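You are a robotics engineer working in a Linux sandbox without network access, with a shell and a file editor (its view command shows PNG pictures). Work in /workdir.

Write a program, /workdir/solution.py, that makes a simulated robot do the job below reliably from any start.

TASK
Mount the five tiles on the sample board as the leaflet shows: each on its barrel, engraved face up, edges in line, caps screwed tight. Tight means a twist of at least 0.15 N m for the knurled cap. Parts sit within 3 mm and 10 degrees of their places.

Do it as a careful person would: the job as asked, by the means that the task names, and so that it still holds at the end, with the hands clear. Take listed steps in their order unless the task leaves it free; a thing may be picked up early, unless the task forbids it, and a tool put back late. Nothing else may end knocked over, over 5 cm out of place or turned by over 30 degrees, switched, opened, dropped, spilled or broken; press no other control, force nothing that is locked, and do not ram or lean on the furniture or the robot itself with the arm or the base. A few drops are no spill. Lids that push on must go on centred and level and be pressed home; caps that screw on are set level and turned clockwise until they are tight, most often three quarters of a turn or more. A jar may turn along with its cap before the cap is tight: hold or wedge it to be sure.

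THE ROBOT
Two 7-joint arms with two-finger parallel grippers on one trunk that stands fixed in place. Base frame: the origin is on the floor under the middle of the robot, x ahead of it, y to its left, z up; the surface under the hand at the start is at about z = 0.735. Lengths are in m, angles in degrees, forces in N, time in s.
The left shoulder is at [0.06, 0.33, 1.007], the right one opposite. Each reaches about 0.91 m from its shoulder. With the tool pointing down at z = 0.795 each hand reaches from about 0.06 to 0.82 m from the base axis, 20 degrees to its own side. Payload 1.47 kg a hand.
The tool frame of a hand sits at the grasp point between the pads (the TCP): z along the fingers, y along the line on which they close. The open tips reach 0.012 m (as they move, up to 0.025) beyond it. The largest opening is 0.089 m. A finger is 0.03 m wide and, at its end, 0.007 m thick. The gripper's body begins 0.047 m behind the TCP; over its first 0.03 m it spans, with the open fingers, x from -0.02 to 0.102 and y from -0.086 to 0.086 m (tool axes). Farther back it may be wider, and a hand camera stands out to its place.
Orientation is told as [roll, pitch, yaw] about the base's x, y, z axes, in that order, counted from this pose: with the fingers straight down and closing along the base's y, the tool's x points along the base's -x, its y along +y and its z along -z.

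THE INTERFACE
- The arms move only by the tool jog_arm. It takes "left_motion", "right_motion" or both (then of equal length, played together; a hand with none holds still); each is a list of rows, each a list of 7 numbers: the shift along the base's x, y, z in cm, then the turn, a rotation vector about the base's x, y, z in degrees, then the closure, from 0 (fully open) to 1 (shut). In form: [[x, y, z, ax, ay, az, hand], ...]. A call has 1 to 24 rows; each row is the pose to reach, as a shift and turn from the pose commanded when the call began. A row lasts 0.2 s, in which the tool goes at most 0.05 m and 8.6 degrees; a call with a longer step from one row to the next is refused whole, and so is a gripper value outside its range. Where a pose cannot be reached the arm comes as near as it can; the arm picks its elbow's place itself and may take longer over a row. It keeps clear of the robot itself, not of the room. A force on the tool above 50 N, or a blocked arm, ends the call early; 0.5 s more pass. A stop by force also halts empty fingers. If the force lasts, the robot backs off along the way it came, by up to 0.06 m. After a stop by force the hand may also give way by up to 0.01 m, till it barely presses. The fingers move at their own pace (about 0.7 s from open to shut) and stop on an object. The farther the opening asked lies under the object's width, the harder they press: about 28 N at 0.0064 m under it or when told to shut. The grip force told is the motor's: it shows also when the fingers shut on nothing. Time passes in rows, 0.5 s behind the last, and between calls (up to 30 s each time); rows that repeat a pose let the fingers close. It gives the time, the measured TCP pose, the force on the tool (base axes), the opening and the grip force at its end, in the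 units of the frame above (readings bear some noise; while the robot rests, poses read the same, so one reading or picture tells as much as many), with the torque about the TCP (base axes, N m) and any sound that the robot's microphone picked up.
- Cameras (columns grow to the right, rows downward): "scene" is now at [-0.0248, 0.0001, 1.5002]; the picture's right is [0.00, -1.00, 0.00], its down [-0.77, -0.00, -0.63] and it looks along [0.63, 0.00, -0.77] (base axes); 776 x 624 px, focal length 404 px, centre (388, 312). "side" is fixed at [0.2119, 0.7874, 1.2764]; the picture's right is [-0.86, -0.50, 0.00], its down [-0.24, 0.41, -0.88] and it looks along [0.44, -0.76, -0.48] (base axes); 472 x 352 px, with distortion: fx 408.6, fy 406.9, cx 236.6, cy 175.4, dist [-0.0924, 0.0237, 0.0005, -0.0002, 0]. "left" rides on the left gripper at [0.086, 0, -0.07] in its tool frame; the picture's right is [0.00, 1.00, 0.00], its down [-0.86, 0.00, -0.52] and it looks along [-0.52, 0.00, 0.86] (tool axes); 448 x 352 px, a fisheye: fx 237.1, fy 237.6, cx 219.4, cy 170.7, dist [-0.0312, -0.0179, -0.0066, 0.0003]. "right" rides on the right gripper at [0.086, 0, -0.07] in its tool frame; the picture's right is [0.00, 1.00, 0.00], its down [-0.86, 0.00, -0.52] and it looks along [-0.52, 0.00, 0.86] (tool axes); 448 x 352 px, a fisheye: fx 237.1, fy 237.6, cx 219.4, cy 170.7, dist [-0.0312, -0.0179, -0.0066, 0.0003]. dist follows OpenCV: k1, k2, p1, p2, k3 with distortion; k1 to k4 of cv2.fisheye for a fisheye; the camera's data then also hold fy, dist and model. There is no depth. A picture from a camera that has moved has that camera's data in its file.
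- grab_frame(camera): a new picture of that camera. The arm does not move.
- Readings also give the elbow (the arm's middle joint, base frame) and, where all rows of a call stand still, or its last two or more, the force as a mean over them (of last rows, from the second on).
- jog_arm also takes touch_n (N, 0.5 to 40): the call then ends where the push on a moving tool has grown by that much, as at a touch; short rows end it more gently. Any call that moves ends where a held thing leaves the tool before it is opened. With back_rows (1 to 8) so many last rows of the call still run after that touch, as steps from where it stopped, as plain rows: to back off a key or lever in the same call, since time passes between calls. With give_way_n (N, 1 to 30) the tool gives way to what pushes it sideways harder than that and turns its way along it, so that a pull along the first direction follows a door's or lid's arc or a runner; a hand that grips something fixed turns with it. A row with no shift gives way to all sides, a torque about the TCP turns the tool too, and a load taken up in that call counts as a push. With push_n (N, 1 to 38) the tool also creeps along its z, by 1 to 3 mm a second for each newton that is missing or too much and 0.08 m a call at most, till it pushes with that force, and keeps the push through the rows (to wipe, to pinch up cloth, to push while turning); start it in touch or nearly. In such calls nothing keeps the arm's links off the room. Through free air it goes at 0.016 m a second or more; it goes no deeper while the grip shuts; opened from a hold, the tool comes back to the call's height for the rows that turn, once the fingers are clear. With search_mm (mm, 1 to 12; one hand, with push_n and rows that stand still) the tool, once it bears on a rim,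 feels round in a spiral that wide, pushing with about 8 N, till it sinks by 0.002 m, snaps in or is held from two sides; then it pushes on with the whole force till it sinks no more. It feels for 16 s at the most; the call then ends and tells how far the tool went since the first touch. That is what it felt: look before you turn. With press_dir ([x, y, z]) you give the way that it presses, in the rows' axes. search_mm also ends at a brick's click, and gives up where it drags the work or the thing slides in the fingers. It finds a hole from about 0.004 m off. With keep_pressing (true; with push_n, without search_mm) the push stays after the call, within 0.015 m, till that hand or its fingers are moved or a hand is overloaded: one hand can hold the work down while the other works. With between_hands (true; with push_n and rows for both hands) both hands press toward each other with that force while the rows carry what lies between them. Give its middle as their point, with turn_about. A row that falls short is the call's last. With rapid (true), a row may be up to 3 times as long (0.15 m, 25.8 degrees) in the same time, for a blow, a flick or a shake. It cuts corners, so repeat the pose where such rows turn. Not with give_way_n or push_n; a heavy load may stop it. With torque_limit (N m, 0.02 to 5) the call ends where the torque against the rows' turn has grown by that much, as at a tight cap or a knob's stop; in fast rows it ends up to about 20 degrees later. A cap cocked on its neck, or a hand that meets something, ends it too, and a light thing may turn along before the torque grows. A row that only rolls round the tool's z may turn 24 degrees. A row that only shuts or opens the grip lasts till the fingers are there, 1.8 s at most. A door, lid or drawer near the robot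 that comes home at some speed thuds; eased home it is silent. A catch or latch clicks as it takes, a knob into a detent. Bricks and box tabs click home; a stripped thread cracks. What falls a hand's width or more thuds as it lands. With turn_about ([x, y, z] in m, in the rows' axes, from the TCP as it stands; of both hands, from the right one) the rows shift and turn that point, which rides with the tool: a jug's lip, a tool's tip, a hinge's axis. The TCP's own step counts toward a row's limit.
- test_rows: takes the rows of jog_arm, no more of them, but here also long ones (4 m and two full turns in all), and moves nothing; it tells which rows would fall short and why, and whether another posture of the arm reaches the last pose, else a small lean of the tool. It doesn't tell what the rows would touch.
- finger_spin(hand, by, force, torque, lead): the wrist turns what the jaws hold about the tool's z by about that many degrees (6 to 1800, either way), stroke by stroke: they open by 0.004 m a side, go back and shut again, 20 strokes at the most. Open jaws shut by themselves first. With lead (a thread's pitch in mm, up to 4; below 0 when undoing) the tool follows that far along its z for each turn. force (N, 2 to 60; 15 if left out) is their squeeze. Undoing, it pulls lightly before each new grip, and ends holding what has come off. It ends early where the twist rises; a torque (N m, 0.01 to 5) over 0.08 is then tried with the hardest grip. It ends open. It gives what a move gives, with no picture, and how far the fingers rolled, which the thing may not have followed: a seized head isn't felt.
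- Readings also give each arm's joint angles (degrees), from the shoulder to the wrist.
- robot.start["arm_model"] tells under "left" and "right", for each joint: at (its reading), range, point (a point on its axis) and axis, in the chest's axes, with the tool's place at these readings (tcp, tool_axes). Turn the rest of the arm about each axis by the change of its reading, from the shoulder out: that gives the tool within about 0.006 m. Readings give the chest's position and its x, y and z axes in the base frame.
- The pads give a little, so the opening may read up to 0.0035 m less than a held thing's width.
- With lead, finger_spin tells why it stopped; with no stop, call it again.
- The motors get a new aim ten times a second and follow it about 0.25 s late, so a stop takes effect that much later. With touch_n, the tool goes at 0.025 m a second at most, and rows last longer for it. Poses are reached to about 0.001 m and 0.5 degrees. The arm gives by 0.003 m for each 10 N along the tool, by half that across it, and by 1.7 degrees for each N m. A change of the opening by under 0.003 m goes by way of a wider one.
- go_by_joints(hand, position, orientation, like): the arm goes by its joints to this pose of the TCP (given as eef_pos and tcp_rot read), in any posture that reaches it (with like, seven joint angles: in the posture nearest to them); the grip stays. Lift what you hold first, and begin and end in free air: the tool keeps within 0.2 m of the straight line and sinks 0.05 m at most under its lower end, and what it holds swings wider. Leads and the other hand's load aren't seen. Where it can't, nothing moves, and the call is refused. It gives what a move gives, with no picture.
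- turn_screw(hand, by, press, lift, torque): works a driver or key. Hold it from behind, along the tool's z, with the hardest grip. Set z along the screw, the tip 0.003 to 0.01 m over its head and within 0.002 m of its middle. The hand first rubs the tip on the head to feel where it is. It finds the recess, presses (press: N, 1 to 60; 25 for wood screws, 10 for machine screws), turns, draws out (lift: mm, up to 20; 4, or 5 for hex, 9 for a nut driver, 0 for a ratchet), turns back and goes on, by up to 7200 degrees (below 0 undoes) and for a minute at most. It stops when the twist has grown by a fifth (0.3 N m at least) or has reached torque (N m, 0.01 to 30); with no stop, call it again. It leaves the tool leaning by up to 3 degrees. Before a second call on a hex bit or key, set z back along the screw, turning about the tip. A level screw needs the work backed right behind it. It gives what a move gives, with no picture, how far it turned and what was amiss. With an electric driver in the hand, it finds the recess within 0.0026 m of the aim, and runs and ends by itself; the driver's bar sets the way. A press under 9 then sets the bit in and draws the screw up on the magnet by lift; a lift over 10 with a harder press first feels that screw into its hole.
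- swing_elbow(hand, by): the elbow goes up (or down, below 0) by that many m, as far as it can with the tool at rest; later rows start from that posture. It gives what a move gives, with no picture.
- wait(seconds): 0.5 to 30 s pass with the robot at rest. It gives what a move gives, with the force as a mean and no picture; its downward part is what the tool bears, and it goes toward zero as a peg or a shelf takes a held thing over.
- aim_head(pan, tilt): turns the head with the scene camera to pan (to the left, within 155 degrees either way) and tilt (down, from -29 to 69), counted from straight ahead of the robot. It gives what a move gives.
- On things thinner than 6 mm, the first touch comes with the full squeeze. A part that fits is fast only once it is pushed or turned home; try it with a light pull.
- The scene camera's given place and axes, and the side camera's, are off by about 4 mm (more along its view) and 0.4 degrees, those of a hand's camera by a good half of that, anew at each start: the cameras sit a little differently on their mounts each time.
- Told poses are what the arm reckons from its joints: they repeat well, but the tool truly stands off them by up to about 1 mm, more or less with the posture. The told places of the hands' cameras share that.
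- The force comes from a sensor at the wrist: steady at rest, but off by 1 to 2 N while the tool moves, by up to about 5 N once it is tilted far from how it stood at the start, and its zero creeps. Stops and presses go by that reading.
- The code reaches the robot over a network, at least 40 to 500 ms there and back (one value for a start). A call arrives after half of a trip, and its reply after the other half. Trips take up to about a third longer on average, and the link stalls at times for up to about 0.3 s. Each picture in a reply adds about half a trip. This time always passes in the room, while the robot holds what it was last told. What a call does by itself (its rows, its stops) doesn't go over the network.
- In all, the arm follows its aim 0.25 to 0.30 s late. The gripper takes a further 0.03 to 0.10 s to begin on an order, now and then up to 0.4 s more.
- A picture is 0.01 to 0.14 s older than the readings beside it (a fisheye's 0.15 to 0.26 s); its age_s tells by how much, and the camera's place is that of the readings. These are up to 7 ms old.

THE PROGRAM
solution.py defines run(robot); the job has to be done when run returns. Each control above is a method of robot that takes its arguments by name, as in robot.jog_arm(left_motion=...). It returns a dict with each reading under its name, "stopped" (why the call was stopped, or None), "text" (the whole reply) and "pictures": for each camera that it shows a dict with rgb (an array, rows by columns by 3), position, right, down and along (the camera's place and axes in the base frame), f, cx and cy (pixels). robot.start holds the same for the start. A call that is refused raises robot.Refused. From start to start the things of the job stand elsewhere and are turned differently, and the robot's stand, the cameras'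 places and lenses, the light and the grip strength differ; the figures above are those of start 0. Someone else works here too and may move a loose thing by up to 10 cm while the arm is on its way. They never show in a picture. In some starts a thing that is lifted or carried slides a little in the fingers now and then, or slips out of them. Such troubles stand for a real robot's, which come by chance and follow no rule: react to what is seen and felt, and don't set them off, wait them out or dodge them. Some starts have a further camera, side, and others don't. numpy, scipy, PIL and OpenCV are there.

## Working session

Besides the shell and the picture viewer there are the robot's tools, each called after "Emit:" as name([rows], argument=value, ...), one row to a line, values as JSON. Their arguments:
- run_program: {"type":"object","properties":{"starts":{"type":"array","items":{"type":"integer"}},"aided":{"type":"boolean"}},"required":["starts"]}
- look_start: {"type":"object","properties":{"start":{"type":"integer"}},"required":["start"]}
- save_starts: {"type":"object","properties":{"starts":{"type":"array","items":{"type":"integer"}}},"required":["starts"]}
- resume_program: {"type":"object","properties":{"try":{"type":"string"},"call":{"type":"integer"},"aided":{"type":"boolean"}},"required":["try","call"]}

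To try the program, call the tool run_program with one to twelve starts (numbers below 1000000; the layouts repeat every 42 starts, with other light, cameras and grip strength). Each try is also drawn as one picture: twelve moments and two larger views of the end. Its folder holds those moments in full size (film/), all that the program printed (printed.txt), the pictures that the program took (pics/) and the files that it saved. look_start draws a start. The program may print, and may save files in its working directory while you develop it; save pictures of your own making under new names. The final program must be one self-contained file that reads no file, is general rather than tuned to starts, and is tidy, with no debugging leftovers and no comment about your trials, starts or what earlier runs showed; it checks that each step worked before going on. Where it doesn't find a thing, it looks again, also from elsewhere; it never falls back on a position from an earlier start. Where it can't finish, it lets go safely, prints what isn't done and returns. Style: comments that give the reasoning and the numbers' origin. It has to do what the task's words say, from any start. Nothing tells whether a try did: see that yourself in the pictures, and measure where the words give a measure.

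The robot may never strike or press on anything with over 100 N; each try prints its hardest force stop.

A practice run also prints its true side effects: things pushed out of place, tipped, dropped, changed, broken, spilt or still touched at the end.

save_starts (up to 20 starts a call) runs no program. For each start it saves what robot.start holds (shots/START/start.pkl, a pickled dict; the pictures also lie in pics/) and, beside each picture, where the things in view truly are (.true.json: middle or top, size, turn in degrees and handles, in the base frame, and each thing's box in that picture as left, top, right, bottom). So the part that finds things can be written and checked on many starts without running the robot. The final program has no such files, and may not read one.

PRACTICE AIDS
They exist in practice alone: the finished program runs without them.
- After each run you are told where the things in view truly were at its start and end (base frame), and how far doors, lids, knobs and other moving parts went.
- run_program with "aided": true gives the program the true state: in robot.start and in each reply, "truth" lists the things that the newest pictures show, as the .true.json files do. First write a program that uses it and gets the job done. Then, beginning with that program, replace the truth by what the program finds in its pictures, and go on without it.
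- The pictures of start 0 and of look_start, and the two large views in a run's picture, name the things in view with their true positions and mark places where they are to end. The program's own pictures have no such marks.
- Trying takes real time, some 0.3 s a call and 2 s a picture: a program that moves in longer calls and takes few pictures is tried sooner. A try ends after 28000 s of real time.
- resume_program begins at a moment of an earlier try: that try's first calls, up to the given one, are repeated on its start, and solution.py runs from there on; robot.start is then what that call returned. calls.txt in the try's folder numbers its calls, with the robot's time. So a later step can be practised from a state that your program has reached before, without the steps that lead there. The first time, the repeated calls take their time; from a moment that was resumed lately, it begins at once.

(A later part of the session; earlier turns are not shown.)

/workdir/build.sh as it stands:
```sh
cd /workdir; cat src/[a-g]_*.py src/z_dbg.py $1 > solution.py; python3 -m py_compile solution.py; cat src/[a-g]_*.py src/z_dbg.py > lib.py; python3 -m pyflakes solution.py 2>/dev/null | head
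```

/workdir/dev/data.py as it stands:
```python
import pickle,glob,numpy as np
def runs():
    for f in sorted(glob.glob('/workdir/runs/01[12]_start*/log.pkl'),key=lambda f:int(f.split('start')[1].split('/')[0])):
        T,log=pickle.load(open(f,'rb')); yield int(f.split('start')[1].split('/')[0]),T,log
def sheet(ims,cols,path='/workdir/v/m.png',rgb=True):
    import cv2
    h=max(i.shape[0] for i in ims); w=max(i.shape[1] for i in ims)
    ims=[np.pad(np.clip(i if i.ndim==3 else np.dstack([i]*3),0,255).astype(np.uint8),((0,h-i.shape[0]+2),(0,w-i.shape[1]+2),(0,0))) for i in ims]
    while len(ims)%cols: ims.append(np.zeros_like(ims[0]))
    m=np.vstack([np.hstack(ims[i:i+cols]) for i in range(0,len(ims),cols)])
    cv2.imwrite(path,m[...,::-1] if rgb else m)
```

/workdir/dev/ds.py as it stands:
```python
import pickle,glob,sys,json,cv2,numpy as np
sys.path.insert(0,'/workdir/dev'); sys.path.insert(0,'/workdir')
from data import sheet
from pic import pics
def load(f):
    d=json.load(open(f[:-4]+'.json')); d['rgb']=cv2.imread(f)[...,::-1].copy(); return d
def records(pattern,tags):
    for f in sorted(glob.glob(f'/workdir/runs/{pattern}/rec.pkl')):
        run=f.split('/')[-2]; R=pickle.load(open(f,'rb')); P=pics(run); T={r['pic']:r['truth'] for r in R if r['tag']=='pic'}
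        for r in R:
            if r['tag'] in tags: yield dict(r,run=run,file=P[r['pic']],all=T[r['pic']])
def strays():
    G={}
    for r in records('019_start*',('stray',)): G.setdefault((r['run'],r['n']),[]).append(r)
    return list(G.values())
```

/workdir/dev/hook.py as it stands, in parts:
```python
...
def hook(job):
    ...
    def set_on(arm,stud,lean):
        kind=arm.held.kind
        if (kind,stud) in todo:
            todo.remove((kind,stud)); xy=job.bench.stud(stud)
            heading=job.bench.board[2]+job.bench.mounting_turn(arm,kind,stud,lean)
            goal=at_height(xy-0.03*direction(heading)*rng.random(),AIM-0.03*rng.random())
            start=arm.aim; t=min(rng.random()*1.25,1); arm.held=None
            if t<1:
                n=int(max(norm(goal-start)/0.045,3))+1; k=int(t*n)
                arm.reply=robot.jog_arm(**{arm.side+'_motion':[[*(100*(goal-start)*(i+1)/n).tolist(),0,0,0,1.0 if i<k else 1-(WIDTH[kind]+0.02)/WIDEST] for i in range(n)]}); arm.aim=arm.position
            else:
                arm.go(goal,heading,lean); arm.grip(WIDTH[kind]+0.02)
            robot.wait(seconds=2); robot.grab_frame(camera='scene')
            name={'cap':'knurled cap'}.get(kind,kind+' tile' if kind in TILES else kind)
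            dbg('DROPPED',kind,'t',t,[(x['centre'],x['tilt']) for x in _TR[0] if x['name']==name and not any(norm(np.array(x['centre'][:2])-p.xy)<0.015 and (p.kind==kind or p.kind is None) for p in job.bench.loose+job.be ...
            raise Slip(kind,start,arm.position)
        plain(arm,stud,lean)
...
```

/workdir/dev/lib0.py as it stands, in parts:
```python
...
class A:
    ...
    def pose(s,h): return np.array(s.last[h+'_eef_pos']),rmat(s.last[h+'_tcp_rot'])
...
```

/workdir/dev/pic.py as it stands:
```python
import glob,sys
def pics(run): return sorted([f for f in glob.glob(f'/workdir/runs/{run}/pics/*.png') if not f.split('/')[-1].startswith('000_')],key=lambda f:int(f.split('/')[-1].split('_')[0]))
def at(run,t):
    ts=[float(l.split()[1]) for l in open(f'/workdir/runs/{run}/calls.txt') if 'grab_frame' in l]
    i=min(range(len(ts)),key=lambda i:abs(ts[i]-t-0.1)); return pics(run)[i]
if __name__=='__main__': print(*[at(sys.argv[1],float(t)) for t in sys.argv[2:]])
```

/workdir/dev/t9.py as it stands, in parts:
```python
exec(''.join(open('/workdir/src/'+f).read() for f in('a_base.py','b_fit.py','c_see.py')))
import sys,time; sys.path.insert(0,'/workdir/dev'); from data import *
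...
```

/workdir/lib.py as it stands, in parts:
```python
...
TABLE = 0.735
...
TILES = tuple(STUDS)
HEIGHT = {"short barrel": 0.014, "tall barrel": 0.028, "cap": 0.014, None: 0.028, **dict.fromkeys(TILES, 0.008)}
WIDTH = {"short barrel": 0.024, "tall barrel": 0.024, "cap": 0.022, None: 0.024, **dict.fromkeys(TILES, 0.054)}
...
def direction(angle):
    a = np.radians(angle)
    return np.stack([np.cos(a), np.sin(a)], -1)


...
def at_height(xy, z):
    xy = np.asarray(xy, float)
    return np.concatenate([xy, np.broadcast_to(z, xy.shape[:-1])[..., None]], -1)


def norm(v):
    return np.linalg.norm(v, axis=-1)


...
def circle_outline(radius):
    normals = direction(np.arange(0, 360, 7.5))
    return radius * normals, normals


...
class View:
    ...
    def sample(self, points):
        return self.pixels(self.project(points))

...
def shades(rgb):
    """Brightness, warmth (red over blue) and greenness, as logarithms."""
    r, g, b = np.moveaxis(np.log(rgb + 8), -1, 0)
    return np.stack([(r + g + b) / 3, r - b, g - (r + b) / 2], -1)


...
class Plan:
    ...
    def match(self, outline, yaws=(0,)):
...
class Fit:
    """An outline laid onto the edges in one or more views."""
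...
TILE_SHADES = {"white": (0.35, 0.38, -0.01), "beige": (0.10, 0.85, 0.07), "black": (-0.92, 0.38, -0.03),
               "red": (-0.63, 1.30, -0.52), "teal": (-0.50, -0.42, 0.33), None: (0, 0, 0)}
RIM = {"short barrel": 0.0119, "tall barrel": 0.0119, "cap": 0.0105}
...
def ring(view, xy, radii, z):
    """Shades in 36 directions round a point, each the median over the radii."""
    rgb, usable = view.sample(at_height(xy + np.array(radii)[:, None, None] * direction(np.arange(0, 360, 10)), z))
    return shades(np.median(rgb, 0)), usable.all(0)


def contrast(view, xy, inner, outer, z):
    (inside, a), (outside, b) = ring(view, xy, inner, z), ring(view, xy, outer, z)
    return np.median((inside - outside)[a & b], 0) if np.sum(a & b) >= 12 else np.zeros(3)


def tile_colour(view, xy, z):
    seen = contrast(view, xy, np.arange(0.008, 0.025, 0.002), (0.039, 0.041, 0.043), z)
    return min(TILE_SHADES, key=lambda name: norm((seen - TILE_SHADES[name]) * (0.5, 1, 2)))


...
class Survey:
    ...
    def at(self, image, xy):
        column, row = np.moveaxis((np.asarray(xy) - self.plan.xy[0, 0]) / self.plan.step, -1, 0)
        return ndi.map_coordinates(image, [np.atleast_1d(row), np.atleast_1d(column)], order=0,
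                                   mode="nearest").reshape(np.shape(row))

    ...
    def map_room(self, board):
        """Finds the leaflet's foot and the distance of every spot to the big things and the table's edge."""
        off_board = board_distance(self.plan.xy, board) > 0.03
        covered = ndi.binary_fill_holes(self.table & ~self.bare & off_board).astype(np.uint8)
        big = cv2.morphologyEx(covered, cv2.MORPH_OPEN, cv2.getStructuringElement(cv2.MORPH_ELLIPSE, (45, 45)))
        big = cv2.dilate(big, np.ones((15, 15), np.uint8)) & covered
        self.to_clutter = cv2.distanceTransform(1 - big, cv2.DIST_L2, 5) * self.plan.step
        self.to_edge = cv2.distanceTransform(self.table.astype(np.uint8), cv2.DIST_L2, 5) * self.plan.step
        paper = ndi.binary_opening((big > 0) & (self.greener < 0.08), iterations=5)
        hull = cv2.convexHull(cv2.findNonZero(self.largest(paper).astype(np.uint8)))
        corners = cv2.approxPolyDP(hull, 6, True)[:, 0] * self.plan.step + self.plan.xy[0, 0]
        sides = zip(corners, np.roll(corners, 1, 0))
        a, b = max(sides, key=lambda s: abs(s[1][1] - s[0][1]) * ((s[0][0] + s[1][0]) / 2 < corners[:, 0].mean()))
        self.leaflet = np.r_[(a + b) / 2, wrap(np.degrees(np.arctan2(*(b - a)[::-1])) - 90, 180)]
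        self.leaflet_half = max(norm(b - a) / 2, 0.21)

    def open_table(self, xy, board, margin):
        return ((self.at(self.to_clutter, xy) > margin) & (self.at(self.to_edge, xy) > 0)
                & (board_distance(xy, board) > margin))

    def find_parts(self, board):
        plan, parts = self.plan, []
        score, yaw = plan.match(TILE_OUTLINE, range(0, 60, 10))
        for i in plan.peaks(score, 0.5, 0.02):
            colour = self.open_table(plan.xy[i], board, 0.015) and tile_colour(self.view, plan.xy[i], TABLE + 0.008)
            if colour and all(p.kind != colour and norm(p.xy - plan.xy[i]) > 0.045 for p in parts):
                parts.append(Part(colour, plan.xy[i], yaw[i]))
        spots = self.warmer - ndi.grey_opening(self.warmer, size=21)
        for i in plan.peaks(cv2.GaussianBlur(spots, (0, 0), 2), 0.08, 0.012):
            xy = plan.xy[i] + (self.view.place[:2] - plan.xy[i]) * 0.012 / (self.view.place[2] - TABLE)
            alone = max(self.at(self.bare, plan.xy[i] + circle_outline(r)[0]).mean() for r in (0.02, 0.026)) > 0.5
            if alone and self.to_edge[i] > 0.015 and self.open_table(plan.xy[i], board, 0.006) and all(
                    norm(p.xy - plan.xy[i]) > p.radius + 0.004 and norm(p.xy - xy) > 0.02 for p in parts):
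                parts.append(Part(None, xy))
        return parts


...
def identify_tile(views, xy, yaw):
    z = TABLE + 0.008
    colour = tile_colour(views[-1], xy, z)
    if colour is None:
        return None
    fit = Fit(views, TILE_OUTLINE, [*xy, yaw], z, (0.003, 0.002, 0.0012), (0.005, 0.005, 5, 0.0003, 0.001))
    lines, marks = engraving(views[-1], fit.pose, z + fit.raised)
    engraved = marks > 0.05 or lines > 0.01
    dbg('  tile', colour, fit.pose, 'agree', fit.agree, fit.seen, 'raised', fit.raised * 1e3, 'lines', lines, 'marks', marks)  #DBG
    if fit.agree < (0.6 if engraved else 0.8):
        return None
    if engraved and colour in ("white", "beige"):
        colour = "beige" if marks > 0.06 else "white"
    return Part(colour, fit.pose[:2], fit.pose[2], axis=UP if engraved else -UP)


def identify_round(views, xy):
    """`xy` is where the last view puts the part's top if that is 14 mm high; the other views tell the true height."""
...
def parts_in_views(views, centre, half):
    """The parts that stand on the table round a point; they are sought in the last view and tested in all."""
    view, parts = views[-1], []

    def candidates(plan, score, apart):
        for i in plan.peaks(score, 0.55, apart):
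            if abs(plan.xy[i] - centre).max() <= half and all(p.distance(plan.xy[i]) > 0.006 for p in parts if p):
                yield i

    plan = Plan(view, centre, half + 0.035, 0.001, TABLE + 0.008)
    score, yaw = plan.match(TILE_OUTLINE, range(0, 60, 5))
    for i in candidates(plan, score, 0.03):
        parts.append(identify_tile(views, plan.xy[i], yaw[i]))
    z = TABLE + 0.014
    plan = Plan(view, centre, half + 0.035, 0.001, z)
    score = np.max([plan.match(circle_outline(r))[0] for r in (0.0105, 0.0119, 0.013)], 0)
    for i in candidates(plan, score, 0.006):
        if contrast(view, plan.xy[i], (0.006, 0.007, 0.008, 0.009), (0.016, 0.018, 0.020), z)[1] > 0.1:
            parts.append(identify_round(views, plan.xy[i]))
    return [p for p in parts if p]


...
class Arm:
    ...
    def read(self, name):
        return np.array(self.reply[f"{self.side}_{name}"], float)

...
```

```bash
cd /workdir; cat > dev/ed.py <<'E'
def sub(f,a,b,n=1):
    f='/workdir/src/'+f; s=open(f).read(); assert s.count(a)==n,(f,a,s.count(a)); open(f,'w').write(s.replace(a,b))
E
cd dev; python3 - <<'E'
from ed import sub
# white or beige by vote
sub('c_see.py','''def contrast(view, xy, inner, outer, z):
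    (inside, a), (outside, b) = ring(view, xy, inner, z), ring(view, xy, outer, z)
    return np.median((inside - outside)[a & b], 0) if np.sum(a & b) >= 12 else np.zeros(3)


def tile_colour(view, xy, z):
    seen = contrast(view, xy, np.arange(0.008, 0.025, 0.002), (0.039, 0.041, 0.043), z)
    return min(TILE_SHADES, key=lambda name: norm((seen - TILE_SHADES[name]) * (0.5, 1, 2)))
''','''def contrast(view, xy, inner, outer, z, quantile=0.5):
    (inside, a), (outside, b) = ring(view, xy, inner, z), ring(view, xy, outer, z)
    return np.quantile((inside - outside)[a & b], quantile, 0) if np.sum(a & b) >= 12 else np.zeros(3)


def tile_shades(view, xy):
    return contrast(view, xy, np.arange(0.008, 0.025, 0.002), (0.039, 0.041, 0.043), TABLE + 0.008)


def tile_colour(seen):
    return min(TILE_SHADES, key=lambda name: norm((seen - TILE_SHADES[name]) * (0.5, 1, 2)))
''')
sub('c_see.py','tile_colour(self.view, plan.xy[i], TABLE + 0.008)','tile_colour(tile_shades(self.view, plan.xy[i]))')
sub('c_see.py','''    z = TABLE + 0.008
    colour = tile_colour(views[-1], xy, z)
''','''    z, seen = TABLE + 0.008, tile_shades(views[-1], xy)
    colour = tile_colour(seen)
''')
sub('c_see.py','''colour = "beige" if marks > 0.06 else "white"''','''colour = "beige" if np.sum([marks > 0.06, seen[1] > 0.55, seen[2] > 0.03]) >= 2 else "white"''')
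sub('c_see.py','''(0.016, 0.018, 0.020), z)[1] > 0.1''','''(0.016, 0.018, 0.020), z, 0.75)[1] > 0.1''')
sub('c_see.py','''        self.to_edge = cv2.distanceTransform(self.table.astype(np.uint8), cv2.DIST_L2, 5) * self.plan.step
''','''        self.to_edge = (ndi.distance_transform_edt(self.table) - ndi.distance_transform_edt(~self.table)) * self.plan.step
''')
sub('c_see.py','''(self.at(self.to_edge, xy) > 0)''','''(self.at(self.to_edge, xy) > -0.025)''')
E
cd ..; sh build.sh; cat > dev/w3.py <<'E'
from ds import *
import lib
from lib import *
for r in records('022_start106',('examine',)):
    if norm(r['centre']-(0.43,0.45))<0.01:
        P=pics(r['run']); views=[View(load(P[r['pic']-k]),r['fix']) for k in range(3)][::-1]
        xy=np.array([0.384,0.459]); z=TABLE+0.014
        for v in views:
            plan=Plan(v,xy,0.03,0.001,z); sc=np.max([plan.match(circle_outline(q))[0] for q in (0.0105,0.0119,0.013)],0)
            print(sc[25:36,25:36].max(),[contrast(v,xy,(0.006,0.007,0.008,0.009),(0.016,0.018,0.020),z,q) for q in (0.5,0.75)])
        print(identify_round(views,xy)); print([(p.kind,p.xy) for p in parts_in_views(views,r['centre'],0.1)])
        sheet([cv2.resize(Plan(v,xy,0.04,0.0005,z).rgb,None,fx=2,fy=2) for v in views]+[cv2.resize(255*np.hypot(*Plan(v,xy,0.04,0.001,z).edges),None,fx=4,fy=4) for v in views],3)
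E
cd dev; python3 w3.py
```

```text
0.5852221 [array([ 0.22426462,  0.31740904, -0.00455904], dtype=float32), array([ 0.31672168,  0.3515799 , -0.0021528 ], dtype=float32)]
0.57237124 [array([ 0.47460938,  0.00894022, -0.01227307], dtype=float32), array([ 0.56368375,  0.24115133, -0.00702155], dtype=float32)]
0.5848613 [array([ 0.27308416,  0.09251356, -0.00414777], dtype=float32), array([ 0.40163517,  0.35862505, -0.00222015], dtype=float32)]
0.0   round [0.3822 0.4597] cap [0.2587 0.2134 0.3927] lying 0.272 r 10.116 raised -0.170 rough 0.009
None
0.0   round [0.3822 0.4597] cap [0.2579 0.2117 0.3936] lying 0.282 r 10.115 raised -0.189 rough 0.009
[]
```

View /workdir/v/m.png

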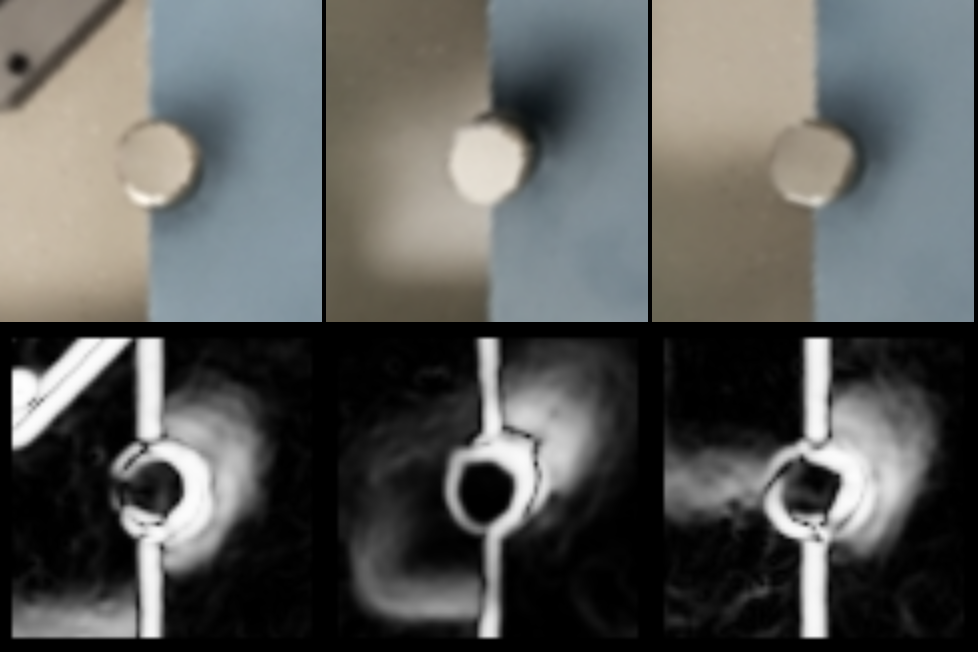

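```bash
cd /workdir; cat > dev/w4.py <<'E'
from ds import *
import re
rows=[]
for f in glob.glob('/workdir/runs/02[12]_start*/printed.txt'):
    R=pickle.load(open(f.replace('printed.txt','rec.pkl'),'rb')); pics_=[r for r in R if r['tag']=='pic' and r['truth']]
    for l in open(f):
        m=re.match(r'([\d.]+)   round \[(\S+) (\S+)\] (.*?) \[(.*?)\] lying (\S+) r (\S+) raised (\S+) rough (\S+)',l)
        if not m: continue
        t=float(m[1]); xy=np.array([float(m[2]),float(m[3])]); sc=max(map(float,m[5].split()))
        T=[x for r in pics_ if abs(r['t']-t)<6 for x in r['truth'] if np.linalg.norm(np.array(x['centre'][:2])-xy)<0.008 and ('cap' in x['name'] or 'barrel' in x['name']) and x['centre'][2]<0.752]
        rows.append((sc,float(m[6]),m[4],float(m[7]),float(m[9]),(T[0]['name'],T[0]['tilt']) if T else None,f.split('/')[-2],t,xy))
print(len(rows))
for r in sorted(rows,key=lambda r:r[0]):
    true=r[5] and r[5][1] in (0,180,1,179)
    ok=r[0]>=max(r[1]+0.04,0.4)
    if (true and not ok) or (not true and r[0]>max(r[1],0.28)) : print('TRUE ' if true else 'false','%.3f ly %.3f'%r[:2],*r[2:])
print('misnamed:')
for r in rows:
    if r[5] and r[5][1] in(0,180) and r[0]>=max(r[1]+0.04,0.4):
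        k='tall barrel' if r[2]=='tall barrel' else 'knurled cap' if r[4]<0.15 else None if r[4]<0.45 or r[0]<0.52 else 'short barrel' if r[3]>11.3 else 'inv'
        if k!=(r[5][0] if r[5][1]==0 or 'barrel' in r[5][0] else 'inv'): print(k,r)
E
cd dev; python3 w4.py
```

```text
825
false 0.303 ly 0.289 cap 10.864 0.255 None 022_start106 852.8 [0.6545 0.2727]
false 0.317 ly 0.246 tall barrel 11.557 0.393 None 022_start137 642.7 [0.545  0.2024]
false 0.318 ly 0.273 cap 10.625 0.628 None 021_start86 818.7 [0.608  0.2309]
false 0.320 ly 0.276 cap 10.803 0.226 None 022_start106 846.1 [0.6124 0.2689]
false 0.320 ly 0.295 cap 10.864 0.229 None 022_start88 1314.2 [ 0.6957 -0.0296]
false 0.334 ly 0.318 tall barrel 11.761 0.379 None 021_start86 917.6 [0.641  0.2122]
false 0.334 ly 0.316 tall barrel 11.84 0.378 None 021_start86 890.5 [0.6408 0.2119]
false 0.342 ly 0.320 cap 10.386 0.521 None 021_start86 971.1 [0.6427 0.2153]
false 0.348 ly 0.348 cap 10.528 0.246 None 022_start92 1188.7 [0.629  0.0502]
false 0.352 ly 0.351 short barrel 11.061 0.033 None 022_start106 1145.8 [ 0.9741 -0.2647]
false 0.356 ly 0.337 short barrel 11.57 0.383 None 022_start92 1188.7 [0.6356 0.0438]
false 0.365 ly 0.313 short barrel 11.858 0.231 None 022_start92 1188.7 [0.6353 0.0785]
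false 0.369 ly 0.280 short barrel 12.32 0.049 None 021_start128 812.6 [ 0.6022 -0.0013]
false 0.375 ly 0.327 short barrel 11.989 0.065 None 021_start86 1080.5 [ 0.6003 -0.001 ]
TRUE  0.392 ly 0.346 cap 9.986 0.028 ('knurled cap', 0) 022_start112 355.6 [ 0.7702 -0.4158]
TRUE  0.392 ly 0.358 short barrel 12.022 0.026 ('knurled cap', 0) 022_start93 80.8 [0.6494 0.5423]
false 0.629 ly 0.405 cap 10.829 0.006 None 022_start133 174.7 [0.4204 0.1074]
false 0.663 ly 0.327 short barrel 11.719 1.651 None 022_start133 174.7 [0.3979 0.0271]
false 0.750 ly 0.377 short barrel 11.858 2.092 None 022_start133 180.4 [0.3979 0.0269]
false 0.789 ly 0.339 tall barrel 11.797 3.275 None 021_start86 475.7 [0.6806 0.5507]
misnamed:
knurled cap (0.4166, 0.305, 'short barrel', 11.674, 0.0, ('short barrel', 0), '022_start106', 81.7, array([ 0.5493, -0.0179]))
None (0.5189, 0.399, 'short barrel', 11.695, 1.358, ('short barrel', 0), '021_start86', 66.5, array([0.4127, 0.0173]))
None (0.5816, 0.352, 'cap', 9.919, 0.354, ('knurled cap', 0), '022_start131', 255.4, array([0.7822, 0.1114]))
None (0.579, 0.351, 'cap', 9.636, 0.359, ('knurled cap', 0), '022_start131', 668.4, array([0.7831, 0.1105]))
None (0.5147, 0.386, 'short barrel', 11.708, 1.3, ('short barrel', 0), '022_start86', 67.1, array([0.4126, 0.0178]))
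None (0.4976, 0.389, 'short barrel', 11.773, 1.519, ('short barrel', 0), '021_start128', 58.3, array([0.4122, 0.0168]))
None (0.4934, 0.322, 'short barrel', 11.849, 1.532, ('short barrel', 0), '022_start93', 73.2, array([0.5911, 0.4442]))
None (0.6684, 0.341, 'cap', 9.913, 0.215, ('knurled cap', 0), '022_start93', 674.9, array([ 0.6886, -0.098 ]))
None (0.6561, 0.352, 'cap', 9.644, 0.197, ('knurled cap', 0), '022_start93', 710.4, array([ 0.6888, -0.0982]))
None (0.6633, 0.367, 'cap', 9.925, 0.177, ('knurled cap', 0), '022_start93', 713.9, array([ 0.6415, -0.1584]))
None (0.6746, 0.342, 'cap', 10.688, 0.197, ('knurled cap', 0), '022_start93', 717.6, array([ 0.6904, -0.099 ]))
None (0.6384, 0.341, 'cap', 10.68, 0.182, ('knurled cap', 0), '022_start93', 721.0, array([ 0.6444, -0.1589]))
None (0.6828, 0.363, 'cap', 10.614, 0.201, ('knurled cap', 0), '022_start93', 724.6, array([ 0.69  , -0.0986]))
None (0.7009, 0.364, 'cap', 10.585, 0.199, ('knurled cap', 0), '022_start93', 728.1, array([ 0.644 , -0.1586]))
None (0.6486, 0.354, 'cap', 9.962, 0.222, ('knurled cap', 0), '022_start93', 731.7, array([ 0.6887, -0.0984]))
None (0.6775, 0.382, 'cap', 10.12, 0.198, ('knurled cap', 0), '022_start93', 735.3, array([ 0.6421, -0.1591]))
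None (0.6656, 0.344, 'cap', 9.976, 0.231, ('knurled cap', 0), '022_start93', 739.0, array([ 0.6891, -0.0987]))
None (0.6442, 0.356, 'cap', 9.74, 0.189, ('knurled cap', 0), '022_start93', 742.9, array([ 0.6431, -0.1584]))
None (0.6673, 0.347, 'cap', 10.718, 0.208, ('knurled cap', 0), '022_start93', 746.6, array([ 0.6901, -0.0988]))
None (0.6764, 0.362, 'cap', 10.541, 0.178, ('knurled cap', 0), '022_start93', 750.2, array([ 0.6437, -0.1597]))
None (0.6665, 0.343, 'cap', 10.703, 0.208, ('knurled cap', 0), '022_start93', 753.7, array([ 0.69 , -0.099]))
None (0.7002, 0.368, 'cap', 9.965, 0.192, ('knurled cap', 0), '022_start93', 757.1, array([ 0.6425, -0.1585]))
None (0.6667, 0.385, 'cap', 10.442, 0.167, ('knurled cap', 0), '022_start93', 760.8, array([ 0.6904, -0.099 ]))
None (0.6883, 0.356, 'cap', 9.85, 0.191, ('knurled cap', 0), '022_start93', 764.4, array([ 0.6431, -0.1582]))
None (0.6615, 0.352, 'cap', 10.748, 0.22, ('knurled cap', 0), '022_start93', 767.8, array([ 0.6902, -0.0987]))
None (0.6683, 0.34, 'cap', 10.621, 0.179, ('knurled cap', 0), '022_start93', 771.4, array([ 0.6436, -0.1586]))
None (0.6792, 0.353, 'cap', 9.917, 0.228, ('knurled cap', 0), '022_start93', 775.0, array([ 0.6885, -0.099 ]))
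None (0.6692, 0.385, 'cap', 9.715, 0.19, ('knurled cap', 0), '022_start93', 778.5, array([ 0.643 , -0.1581]))
None (0.6989, 0.339, 'cap', 10.003, 0.235, ('knurled cap', 0), '022_start93', 782.1, array([ 0.6888, -0.0988]))
None (0.6555, 0.358, 'cap', 10.589, 0.186, ('knurled cap', 0), '022_start93', 785.5, array([ 0.6441, -0.1592]))
None (0.6788, 0.376, 'cap', 9.828, 0.212, ('knurled cap', 0), '022_start93', 789.2, array([ 0.6888, -0.0986]))
None (0.6854, 0.374, 'cap', 10.564, 0.205, ('knurled cap', 0), '022_start93', 792.7, array([ 0.6437, -0.1587]))
None (0.6756, 0.356, 'cap', 10.491, 0.211, ('knurled cap', 0), '022_start93', 796.4, array([ 0.6899, -0.0984]))
None (0.6566, 0.372, 'cap', 9.702, 0.185, ('knurled cap', 0), '022_start93', 799.9, array([ 0.6424, -0.1581]))
None (0.6487, 0.35, 'cap', 10.736, 0.229, ('knurled cap', 0), '022_start93', 803.6, array([ 0.6902, -0.0992]))
None (0.6905, 0.384, 'cap', 10.178, 0.171, ('knurled cap', 0), '022_start93', 807.0, array([ 0.6423, -0.1583]))
None (0.6798, 0.38, 'cap', 10.275, 0.201, ('knurled cap', 0), '022_start93', 811.2, array([ 0.69  , -0.0984]))
None (0.6882, 0.365, 'cap', 10.74, 0.181, ('knurled cap', 0), '022_start93', 815.4, array([ 0.6438, -0.1594]))
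None (0.6553, 0.344, 'cap', 10.695, 0.198, ('knurled cap', 0), '022_start93', 819.0, array([ 0.6896, -0.0991]))
None (0.708, 0.346, 'cap', 10.563, 0.206, ('knurled cap', 0), '022_start93', 823.2, array([ 0.6432, -0.1593]))
None (0.6904, 0.366, 'cap', 10.797, 0.223, ('knurled cap', 0), '022_start93', 828.3, array([ 0.6897, -0.0993]))
None (0.6771, 0.342, 'cap', 10.681, 0.212, ('knurled cap', 0), '022_start93', 831.8, array([ 0.6439, -0.1592]))
None (0.6608, 0.382, 'cap', 10.701, 0.197, ('knurled cap', 0), '022_start93', 835.5, array([ 0.6901, -0.0987]))
None (0.6888, 0.355, 'cap', 9.855, 0.183, ('knurled cap', 0), '022_start93', 839.4, array([ 0.6429, -0.1581]))
None (0.6677, 0.366, 'cap', 9.99, 0.219, ('knurled cap', 0), '022_start93', 843.0, array([ 0.6887, -0.0984]))
None (0.682, 0.371, 'cap', 10.659, 0.196, ('knurled cap', 0), '022_start93', 846.8, array([ 0.6437, -0.1595]))
None (0.6609, 0.366, 'cap', 10.719, 0.202, ('knurled cap', 0), '022_start93', 851.8, array([ 0.6901, -0.099 ]))
None (0.7217, 0.363, 'cap', 10.669, 0.2, ('knurled cap', 0), '022_start93', 855.3, array([ 0.6433, -0.159 ]))
None (0.6959, 0.348, 'cap', 10.497, 0.233, ('knurled cap', 0), '022_start93', 859.0, array([ 0.6897, -0.0986]))
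None (0.6437, 0.363, 'cap', 10.852, 0.203, ('knurled cap', 0), '022_start93', 862.5, array([ 0.6422, -0.159 ]))
None (0.682, 0.354, 'cap', 10.696, 0.208, ('knurled cap', 0), '022_start93', 866.2, array([ 0.6898, -0.0987]))
None (0.6998, 0.374, 'cap', 10.701, 0.187, ('knurled cap', 0), '022_start93', 869.7, array([ 0.643 , -0.1594]))
None (0.6604, 0.337, 'cap', 10.622, 0.196, ('knurled cap', 0), '022_start93', 873.4, array([ 0.69  , -0.0989]))
None (0.665, 0.345, 'cap', 9.733, 0.202, ('knurled cap', 0), '022_start93', 876.8, array([ 0.6421, -0.1591]))
None (0.6702, 0.342, 'cap', 9.97, 0.211, ('knurled cap', 0), '022_start93', 880.5, array([ 0.6888, -0.0989]))
None (0.6574, 0.375, 'cap', 9.899, 0.194, ('knurled cap', 0), '022_start93', 884.3, array([ 0.6429, -0.1583]))
None (0.6833, 0.372, 'cap', 10.803, 0.198, ('knurled cap', 0), '022_start93', 888.0, array([ 0.6903, -0.0985]))
None (0.6867, 0.342, 'cap', 9.877, 0.194, ('knurled cap', 0), '022_start93', 891.5, array([ 0.6424, -0.1585]))
None (0.6613, 0.361, 'cap', 9.991, 0.183, ('knurled cap', 0), '022_start93', 895.4, array([ 0.6901, -0.0995]))
None (0.6834, 0.352, 'cap', 10.569, 0.211, ('knurled cap', 0), '022_start93', 898.8, array([ 0.6437, -0.1598]))
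None (0.6695, 0.374, 'cap', 10.735, 0.22, ('knurled cap', 0), '022_start93', 902.5, array([ 0.6901, -0.099 ]))
None (0.6859, 0.371, 'cap', 9.889, 0.159, ('knurled cap', 0), '022_start93', 906.1, array([ 0.6426, -0.1579]))
None (0.6989, 0.344, 'cap', 10.625, 0.207, ('knurled cap', 0), '022_start93', 910.2, array([ 0.6906, -0.0986]))
None (0.703, 0.365, 'cap', 9.861, 0.188, ('knurled cap', 0), '022_start93', 913.8, array([ 0.6427, -0.1585]))
None (0.6843, 0.367, 'cap', 10.033, 0.242, ('knurled cap', 0), '022_start93', 918.1, array([ 0.6889, -0.0984]))
None (0.688, 0.381, 'cap', 10.698, 0.195, ('knurled cap', 0), '022_start93', 922.3, array([ 0.644 , -0.1597]))
None (0.6726, 0.357, 'cap', 9.968, 0.219, ('knurled cap', 0), '022_start93', 926.4, array([ 0.688 , -0.0987]))
None (0.6887, 0.36, 'cap', 10.04, 0.192, ('knurled cap', 0), '022_start93', 930.6, array([ 0.6425, -0.1584]))
None (0.6636, 0.349, 'cap', 10.185, 0.18, ('knurled cap', 0), '022_start93', 934.5, array([ 0.69  , -0.1004]))
None (0.5478, 0.342, 'cap', 10.276, 0.165, ('knurled cap', 0), '022_start112', 1322.1, array([ 0.6198, -0.1104]))
None (0.4828, 0.314, 'cap', 10.676, 1.394, ('short barrel', 0), '022_start129', 71.5, array([0.5683, 0.3368]))
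None (0.4296, 0.308, 'short barrel', 11.879, 2.325, ('short barrel', 0), '022_start101', 51.3, array([ 0.559, -0.156]))
```

```bash
cd /workdir; cat dev/u5.py | head -40; cat > dev/w5.py <<'E'
from ds import *
import lib
from lib import *
lib.dbg=lambda *a:None
out=[]
def add(views,T,centre,run,pic,tag):
    for t in T:
        if t['name'] in('knurled cap','short barrel') and abs(t['centre'][2]-0.742)<0.0012 and (t['tilt']<4 or t['tilt']>176) and abs(np.array(t['centre'][:2])-centre).max()<0.09:
            kind='cap' if 'cap' in t['name'] else 'short barrel'; V=views()
            xy=np.array(t['centre'][:2])
            try: fit=Fit(V,circle_outline(RIM[kind]),[*xy,0],TABLE+0.014,(0.0015,0.001),(0.005,0.005,0,0.001,0.001))
            except Exception: continue
            sp=np.arange(0.0005,0.0091,0.0005)[:,None,None]*direction(np.arange(0,360,15))
            S=[v.sample(at_height(fit.pose[:2]+sp,fit.z+fit.raised)) for v in V]
            out.append(dict(label=kind+('inv' if kind=='cap' and t['tilt']>90 else ''),run=run,pic=pic,tag=tag,d=norm(xy-centre),S=[(shades(a)[...,0],b) for a,b in S],im=[Plan(v,fit.pose[:2],0.016,0.0004,fit.z+fit.raised).rgb.astype(np.uint8) for v in V],r=RIM[kind]+fit.grown))
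import functools
for r in records('02[12]_start*',('inspect','examine')):
    if r['run']=='022_start93' and 730<r['t']<930: continue
    P=pics(r['run']); n=2 if r['tag']=='inspect' else r['n']
    add(functools.lru_cache(None)(lambda:[View(load(P[r['pic']-k]),r['fix']) for k in range(n)][::-1]),r['all'],r['centre'],r['run'],r['pic'],r['tag'])
for g in strays():
    r=g[-1]
    add(functools.lru_cache(None)(lambda:[View(load(x['file']),x['fix']) for x in g[-3:]]),r['all'],np.array(r.get('centre',r.get('xy',(0,0))))[:2],r['run'],r['pic'],'stray')
pickle.dump(out,open('holes.pkl','wb'))
import collections; print(collections.Counter(o['label'] for o in out)); print({k:(v if k!='all' else 0) for k,v in strays()[0][0].items()})
E
cd dev; time python3 w5.py
```

```text
import sys,time; sys.path.insert(0,'/workdir/dev')
from ds import *
import lib
from lib import *
np.set_printoptions(precision=1,suppress=True,linewidth=200)
log=[]; lib.dbg=lambda *a: log.append(a)
def fingers(r):
    class A: pass
    a=A(); a.width=r['width']; a.position=r['tcp']; a.axes=r['axes']; return Arm.hide_fingers(a,View(load(r['file']),r['fix']))
n=0;ok=0;errs=[]
for g in [g for g in strays() if len(g)==3]:
  for pair in ((1,0),(2,1)):
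    views=[fingers(g[i]) for i in pair]; r=g[1]; c=np.array(r['truth']['centre']); log.clear()
    ps=[p for p in parts_in_views(views,c[:2],0.06) if board_distance(p.xy,r['board'])>0.005]
    for t in r['all']:
        tc=np.array(t['centre'])
        if 'board' in t['name'] or abs(tc[:2]-c[:2]).max()>0.075: continue
        kind=t['name'].replace('knurled ','').replace(' tile','')
        p=min(ps,key=lambda p:norm(p.xy-tc[:2]),default=None); p=p if p and norm(p.xy-tc[:2])<0.02 else None
        if p: ps.remove(p)
        stands=t['foot_top_z'][0]<0.7365 and (t['tilt']<3 or t['tilt']>177)
        inv=t['tilt']>90 and 'barrel' not in kind
        good=(p is not None and p.kind==kind and (p.axis[2]<0)==inv) if stands else p is None
        l=[a for a in log if norm((a[2] if 'tile' in a[0] else a[1])[:2]-tc[:2])<0.02]
        if stands and abs(tc[:2]-c[:2]).max()>0.05 and p is None: continue
        n+=1; ok+=good
        if good and p: errs.append(norm(p.xy-tc[:2])*1e3)
        if not good or (stands and kind=='cap' and len(sys.argv)>1): print('OK ' if good else 'BAD',r['run'][9:],r['n'],pair,kind,t['tilt'],tc[2],'->',p and (p.kind,p.axis[2]),[lib._f(a[2:]) for a in l][:1])
    if ps: print('extra',[(p.kind,p.xy) for p in ps])
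print(ok,n,np.percentile(errs,[50,90,100]))
Counter({'cap': 282, 'short barrel': 107, 'capinv': 2})
{'tag': 'stray', 'pic': 12, 't': 60.6, 'kind': 'short barrel', 'truth': {'name': 'short barrel', 'centre': [0.618, 0.21, 0.756], 'size': [0.024, 0.024, 0.014], 'yaw': 48.0, 'tilt': 180, 'foot_top_z': [0.749, 0.763]}, 'fix': array([ 0.00197334, -0.00040356,  0.00354526, -0.00330885,  0.00248765,
        0.00126468]), 'board': array([6.59996059e-01, 8.09031722e-02, 2.69762200e+02]), 'done': [], 'tcp': array([0.618 , 0.2103, 0.87  ]), 'axes': array([[ 5.28438335e-01,  8.48966515e-01, -2.96346422e-03],
       [ 8.48971688e-01, -5.28435115e-01,  1.84459402e-03],
       [-2.10641074e-19, -3.49065142e-03, -9.99993908e-01]]), 'width': 0.0, 'n': 1, 'run': '019_start126', 'file': '/workdir/runs/019_start126/pics/045_left.png', 'all': 0}
real	0m24.671s
user	0m22.706s
sys	0m1.521s
```

```bash
cd /workdir/dev; sed -i "s/np.array(r.get('centre',r.get('xy',(0,0))))\[:2\]/np.array(r['truth']['centre'][:2])/; s/; print({k.*$//" w5.py; python3 w5.py; cat > w6.py <<'E'
from ds import *
D=pickle.load(open('holes.pkl','rb'))
def old(b): return np.ptp(b[:11].mean(1))
def med(b): return np.ptp(np.median(b[:11],1))
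def signed(b):
    m=b.mean(1); return np.median(b[11:17])-m[:7].min()
def dark(b): return np.quantile(b[10:17],0.3)-np.quantile(b[:7],0.15)
for f in (old,med,signed,dark):
    print(f.__name__)
    for lab in ('cap','capinv','short barrel'):
        v=[max([f(b) for b,u in o['S'] if u[:17].all()],default=np.nan) for o in D if o['label']==lab]
        print('   ',lab,len(v),np.round(np.nanpercentile(v,[0,2,10,50,90,98,100]),2))
val=lambda o:max([old(b) for b,u in o['S'] if u[:11].all()],default=0)
sel=sorted([o for o in D if o['label']=='cap'],key=lambda o:-val(o))[:10]+[o for o in D if o['label']=='capinv'][:10]+sorted([o for o in D if o['label']=='short barrel'],key=val)[:10]
print([(o['run'][4:],round(val(o),2),round(o['r']*1e3,1)) for o in sel])
sheet([cv2.resize(np.vstack(o['im'][-2:]),None,fx=1.7,fy=1.7) for o in sel],10)
E
python3 w6.py
```

```text
Counter({'cap': 296, 'short barrel': 108, 'capinv': 8})
old
    cap 296 [0.   0.   0.01 0.01 0.09 0.33 1.26]
    capinv 8 [0.82 0.86 1.01 1.53 1.96 2.19 2.25]
    short barrel 108 [1.37 1.51 1.93 2.46 3.05 3.2  3.24]
med
    cap 296 [0.   0.   0.01 0.02 0.07 0.21 1.1 ]
    capinv 8 [0.95 0.98 1.11 1.54 1.96 2.14 2.18]
    short barrel 108 [1.42 1.61 1.96 2.48 3.06 3.22 3.25]
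signed
    cap 296 [-0.04 -0.02 -0.01  0.01  0.1   0.29  1.12]
    capinv 8 [0.91 0.94 1.1  1.55 1.96 2.18 2.24]
    short barrel 108 [1.4  1.57 1.92 2.49 3.04 3.2  3.24]
dark
    cap 296 [-0.06 -0.04 -0.02 -0.    0.06  0.2   0.85]
    capinv 8 [1.07 1.1  1.22 1.45 1.88 2.12 2.18]
    short barrel 108 [1.23 1.42 1.97 2.45 3.02 3.17 3.26]
[('start112', np.float32(1.26), np.float64(10.1)), ('start93', np.float32(0.64), np.float64(10.6)), ('start93', np.float32(0.6), np.float64(10.2)), ('start137', np.float32(0.52), np.float64(10.6)), ('start128', np.float32(0.52), np.float64(10.5)), ('start137', np.float32(0.34), np.float64(10.6)), ('start88', np.float32(0.33), np.float64(9.7)), ('start131', np.float32(0.32), np.float64(10.2)), ('start137', np.float32(0.28), np.float64(10.5)), ('start93', np.float32(0.2), np.float64(10.7)), ('start137', np.float32(1.59), np.float64(10.6)), ('start137', np.float32(1.83), np.float64(10.6)), ('start126', np.float32(0.82), np.float64(10.1)), ('start126', np.float32(1.09), np.float64(10.4)), ('start128', np.float32(1.78), np.float64(10.6)), ('start132', np.float32(1.46), np.float64(10.6)), ('start138', np.float32(1.17), np.float64(10.5)), ('start143', np.float32(2.25), np.float64(10.5)), ('start106', 0, np.float64(11.7)), ('start129', np.float32(1.37), np.float64(12.0)), ('start129', np.float32(1.4), np.float64(11.7)), ('start129', np.float32(1.5), np.float64(11.8)), ('start93', np.float32(1.53), np.float64(11.8)), ('start93', np.float32(1.66), np.float64(11.9)), ('start112', np.float32(1.73), np.float64(12.2)), ('start112', np.float32(1.77), np.float64(12.1)), ('start129', np.float32(1.81), np.float64(11.9)), ('start93', np.float32(1.9), np.float64(11.9))]
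```

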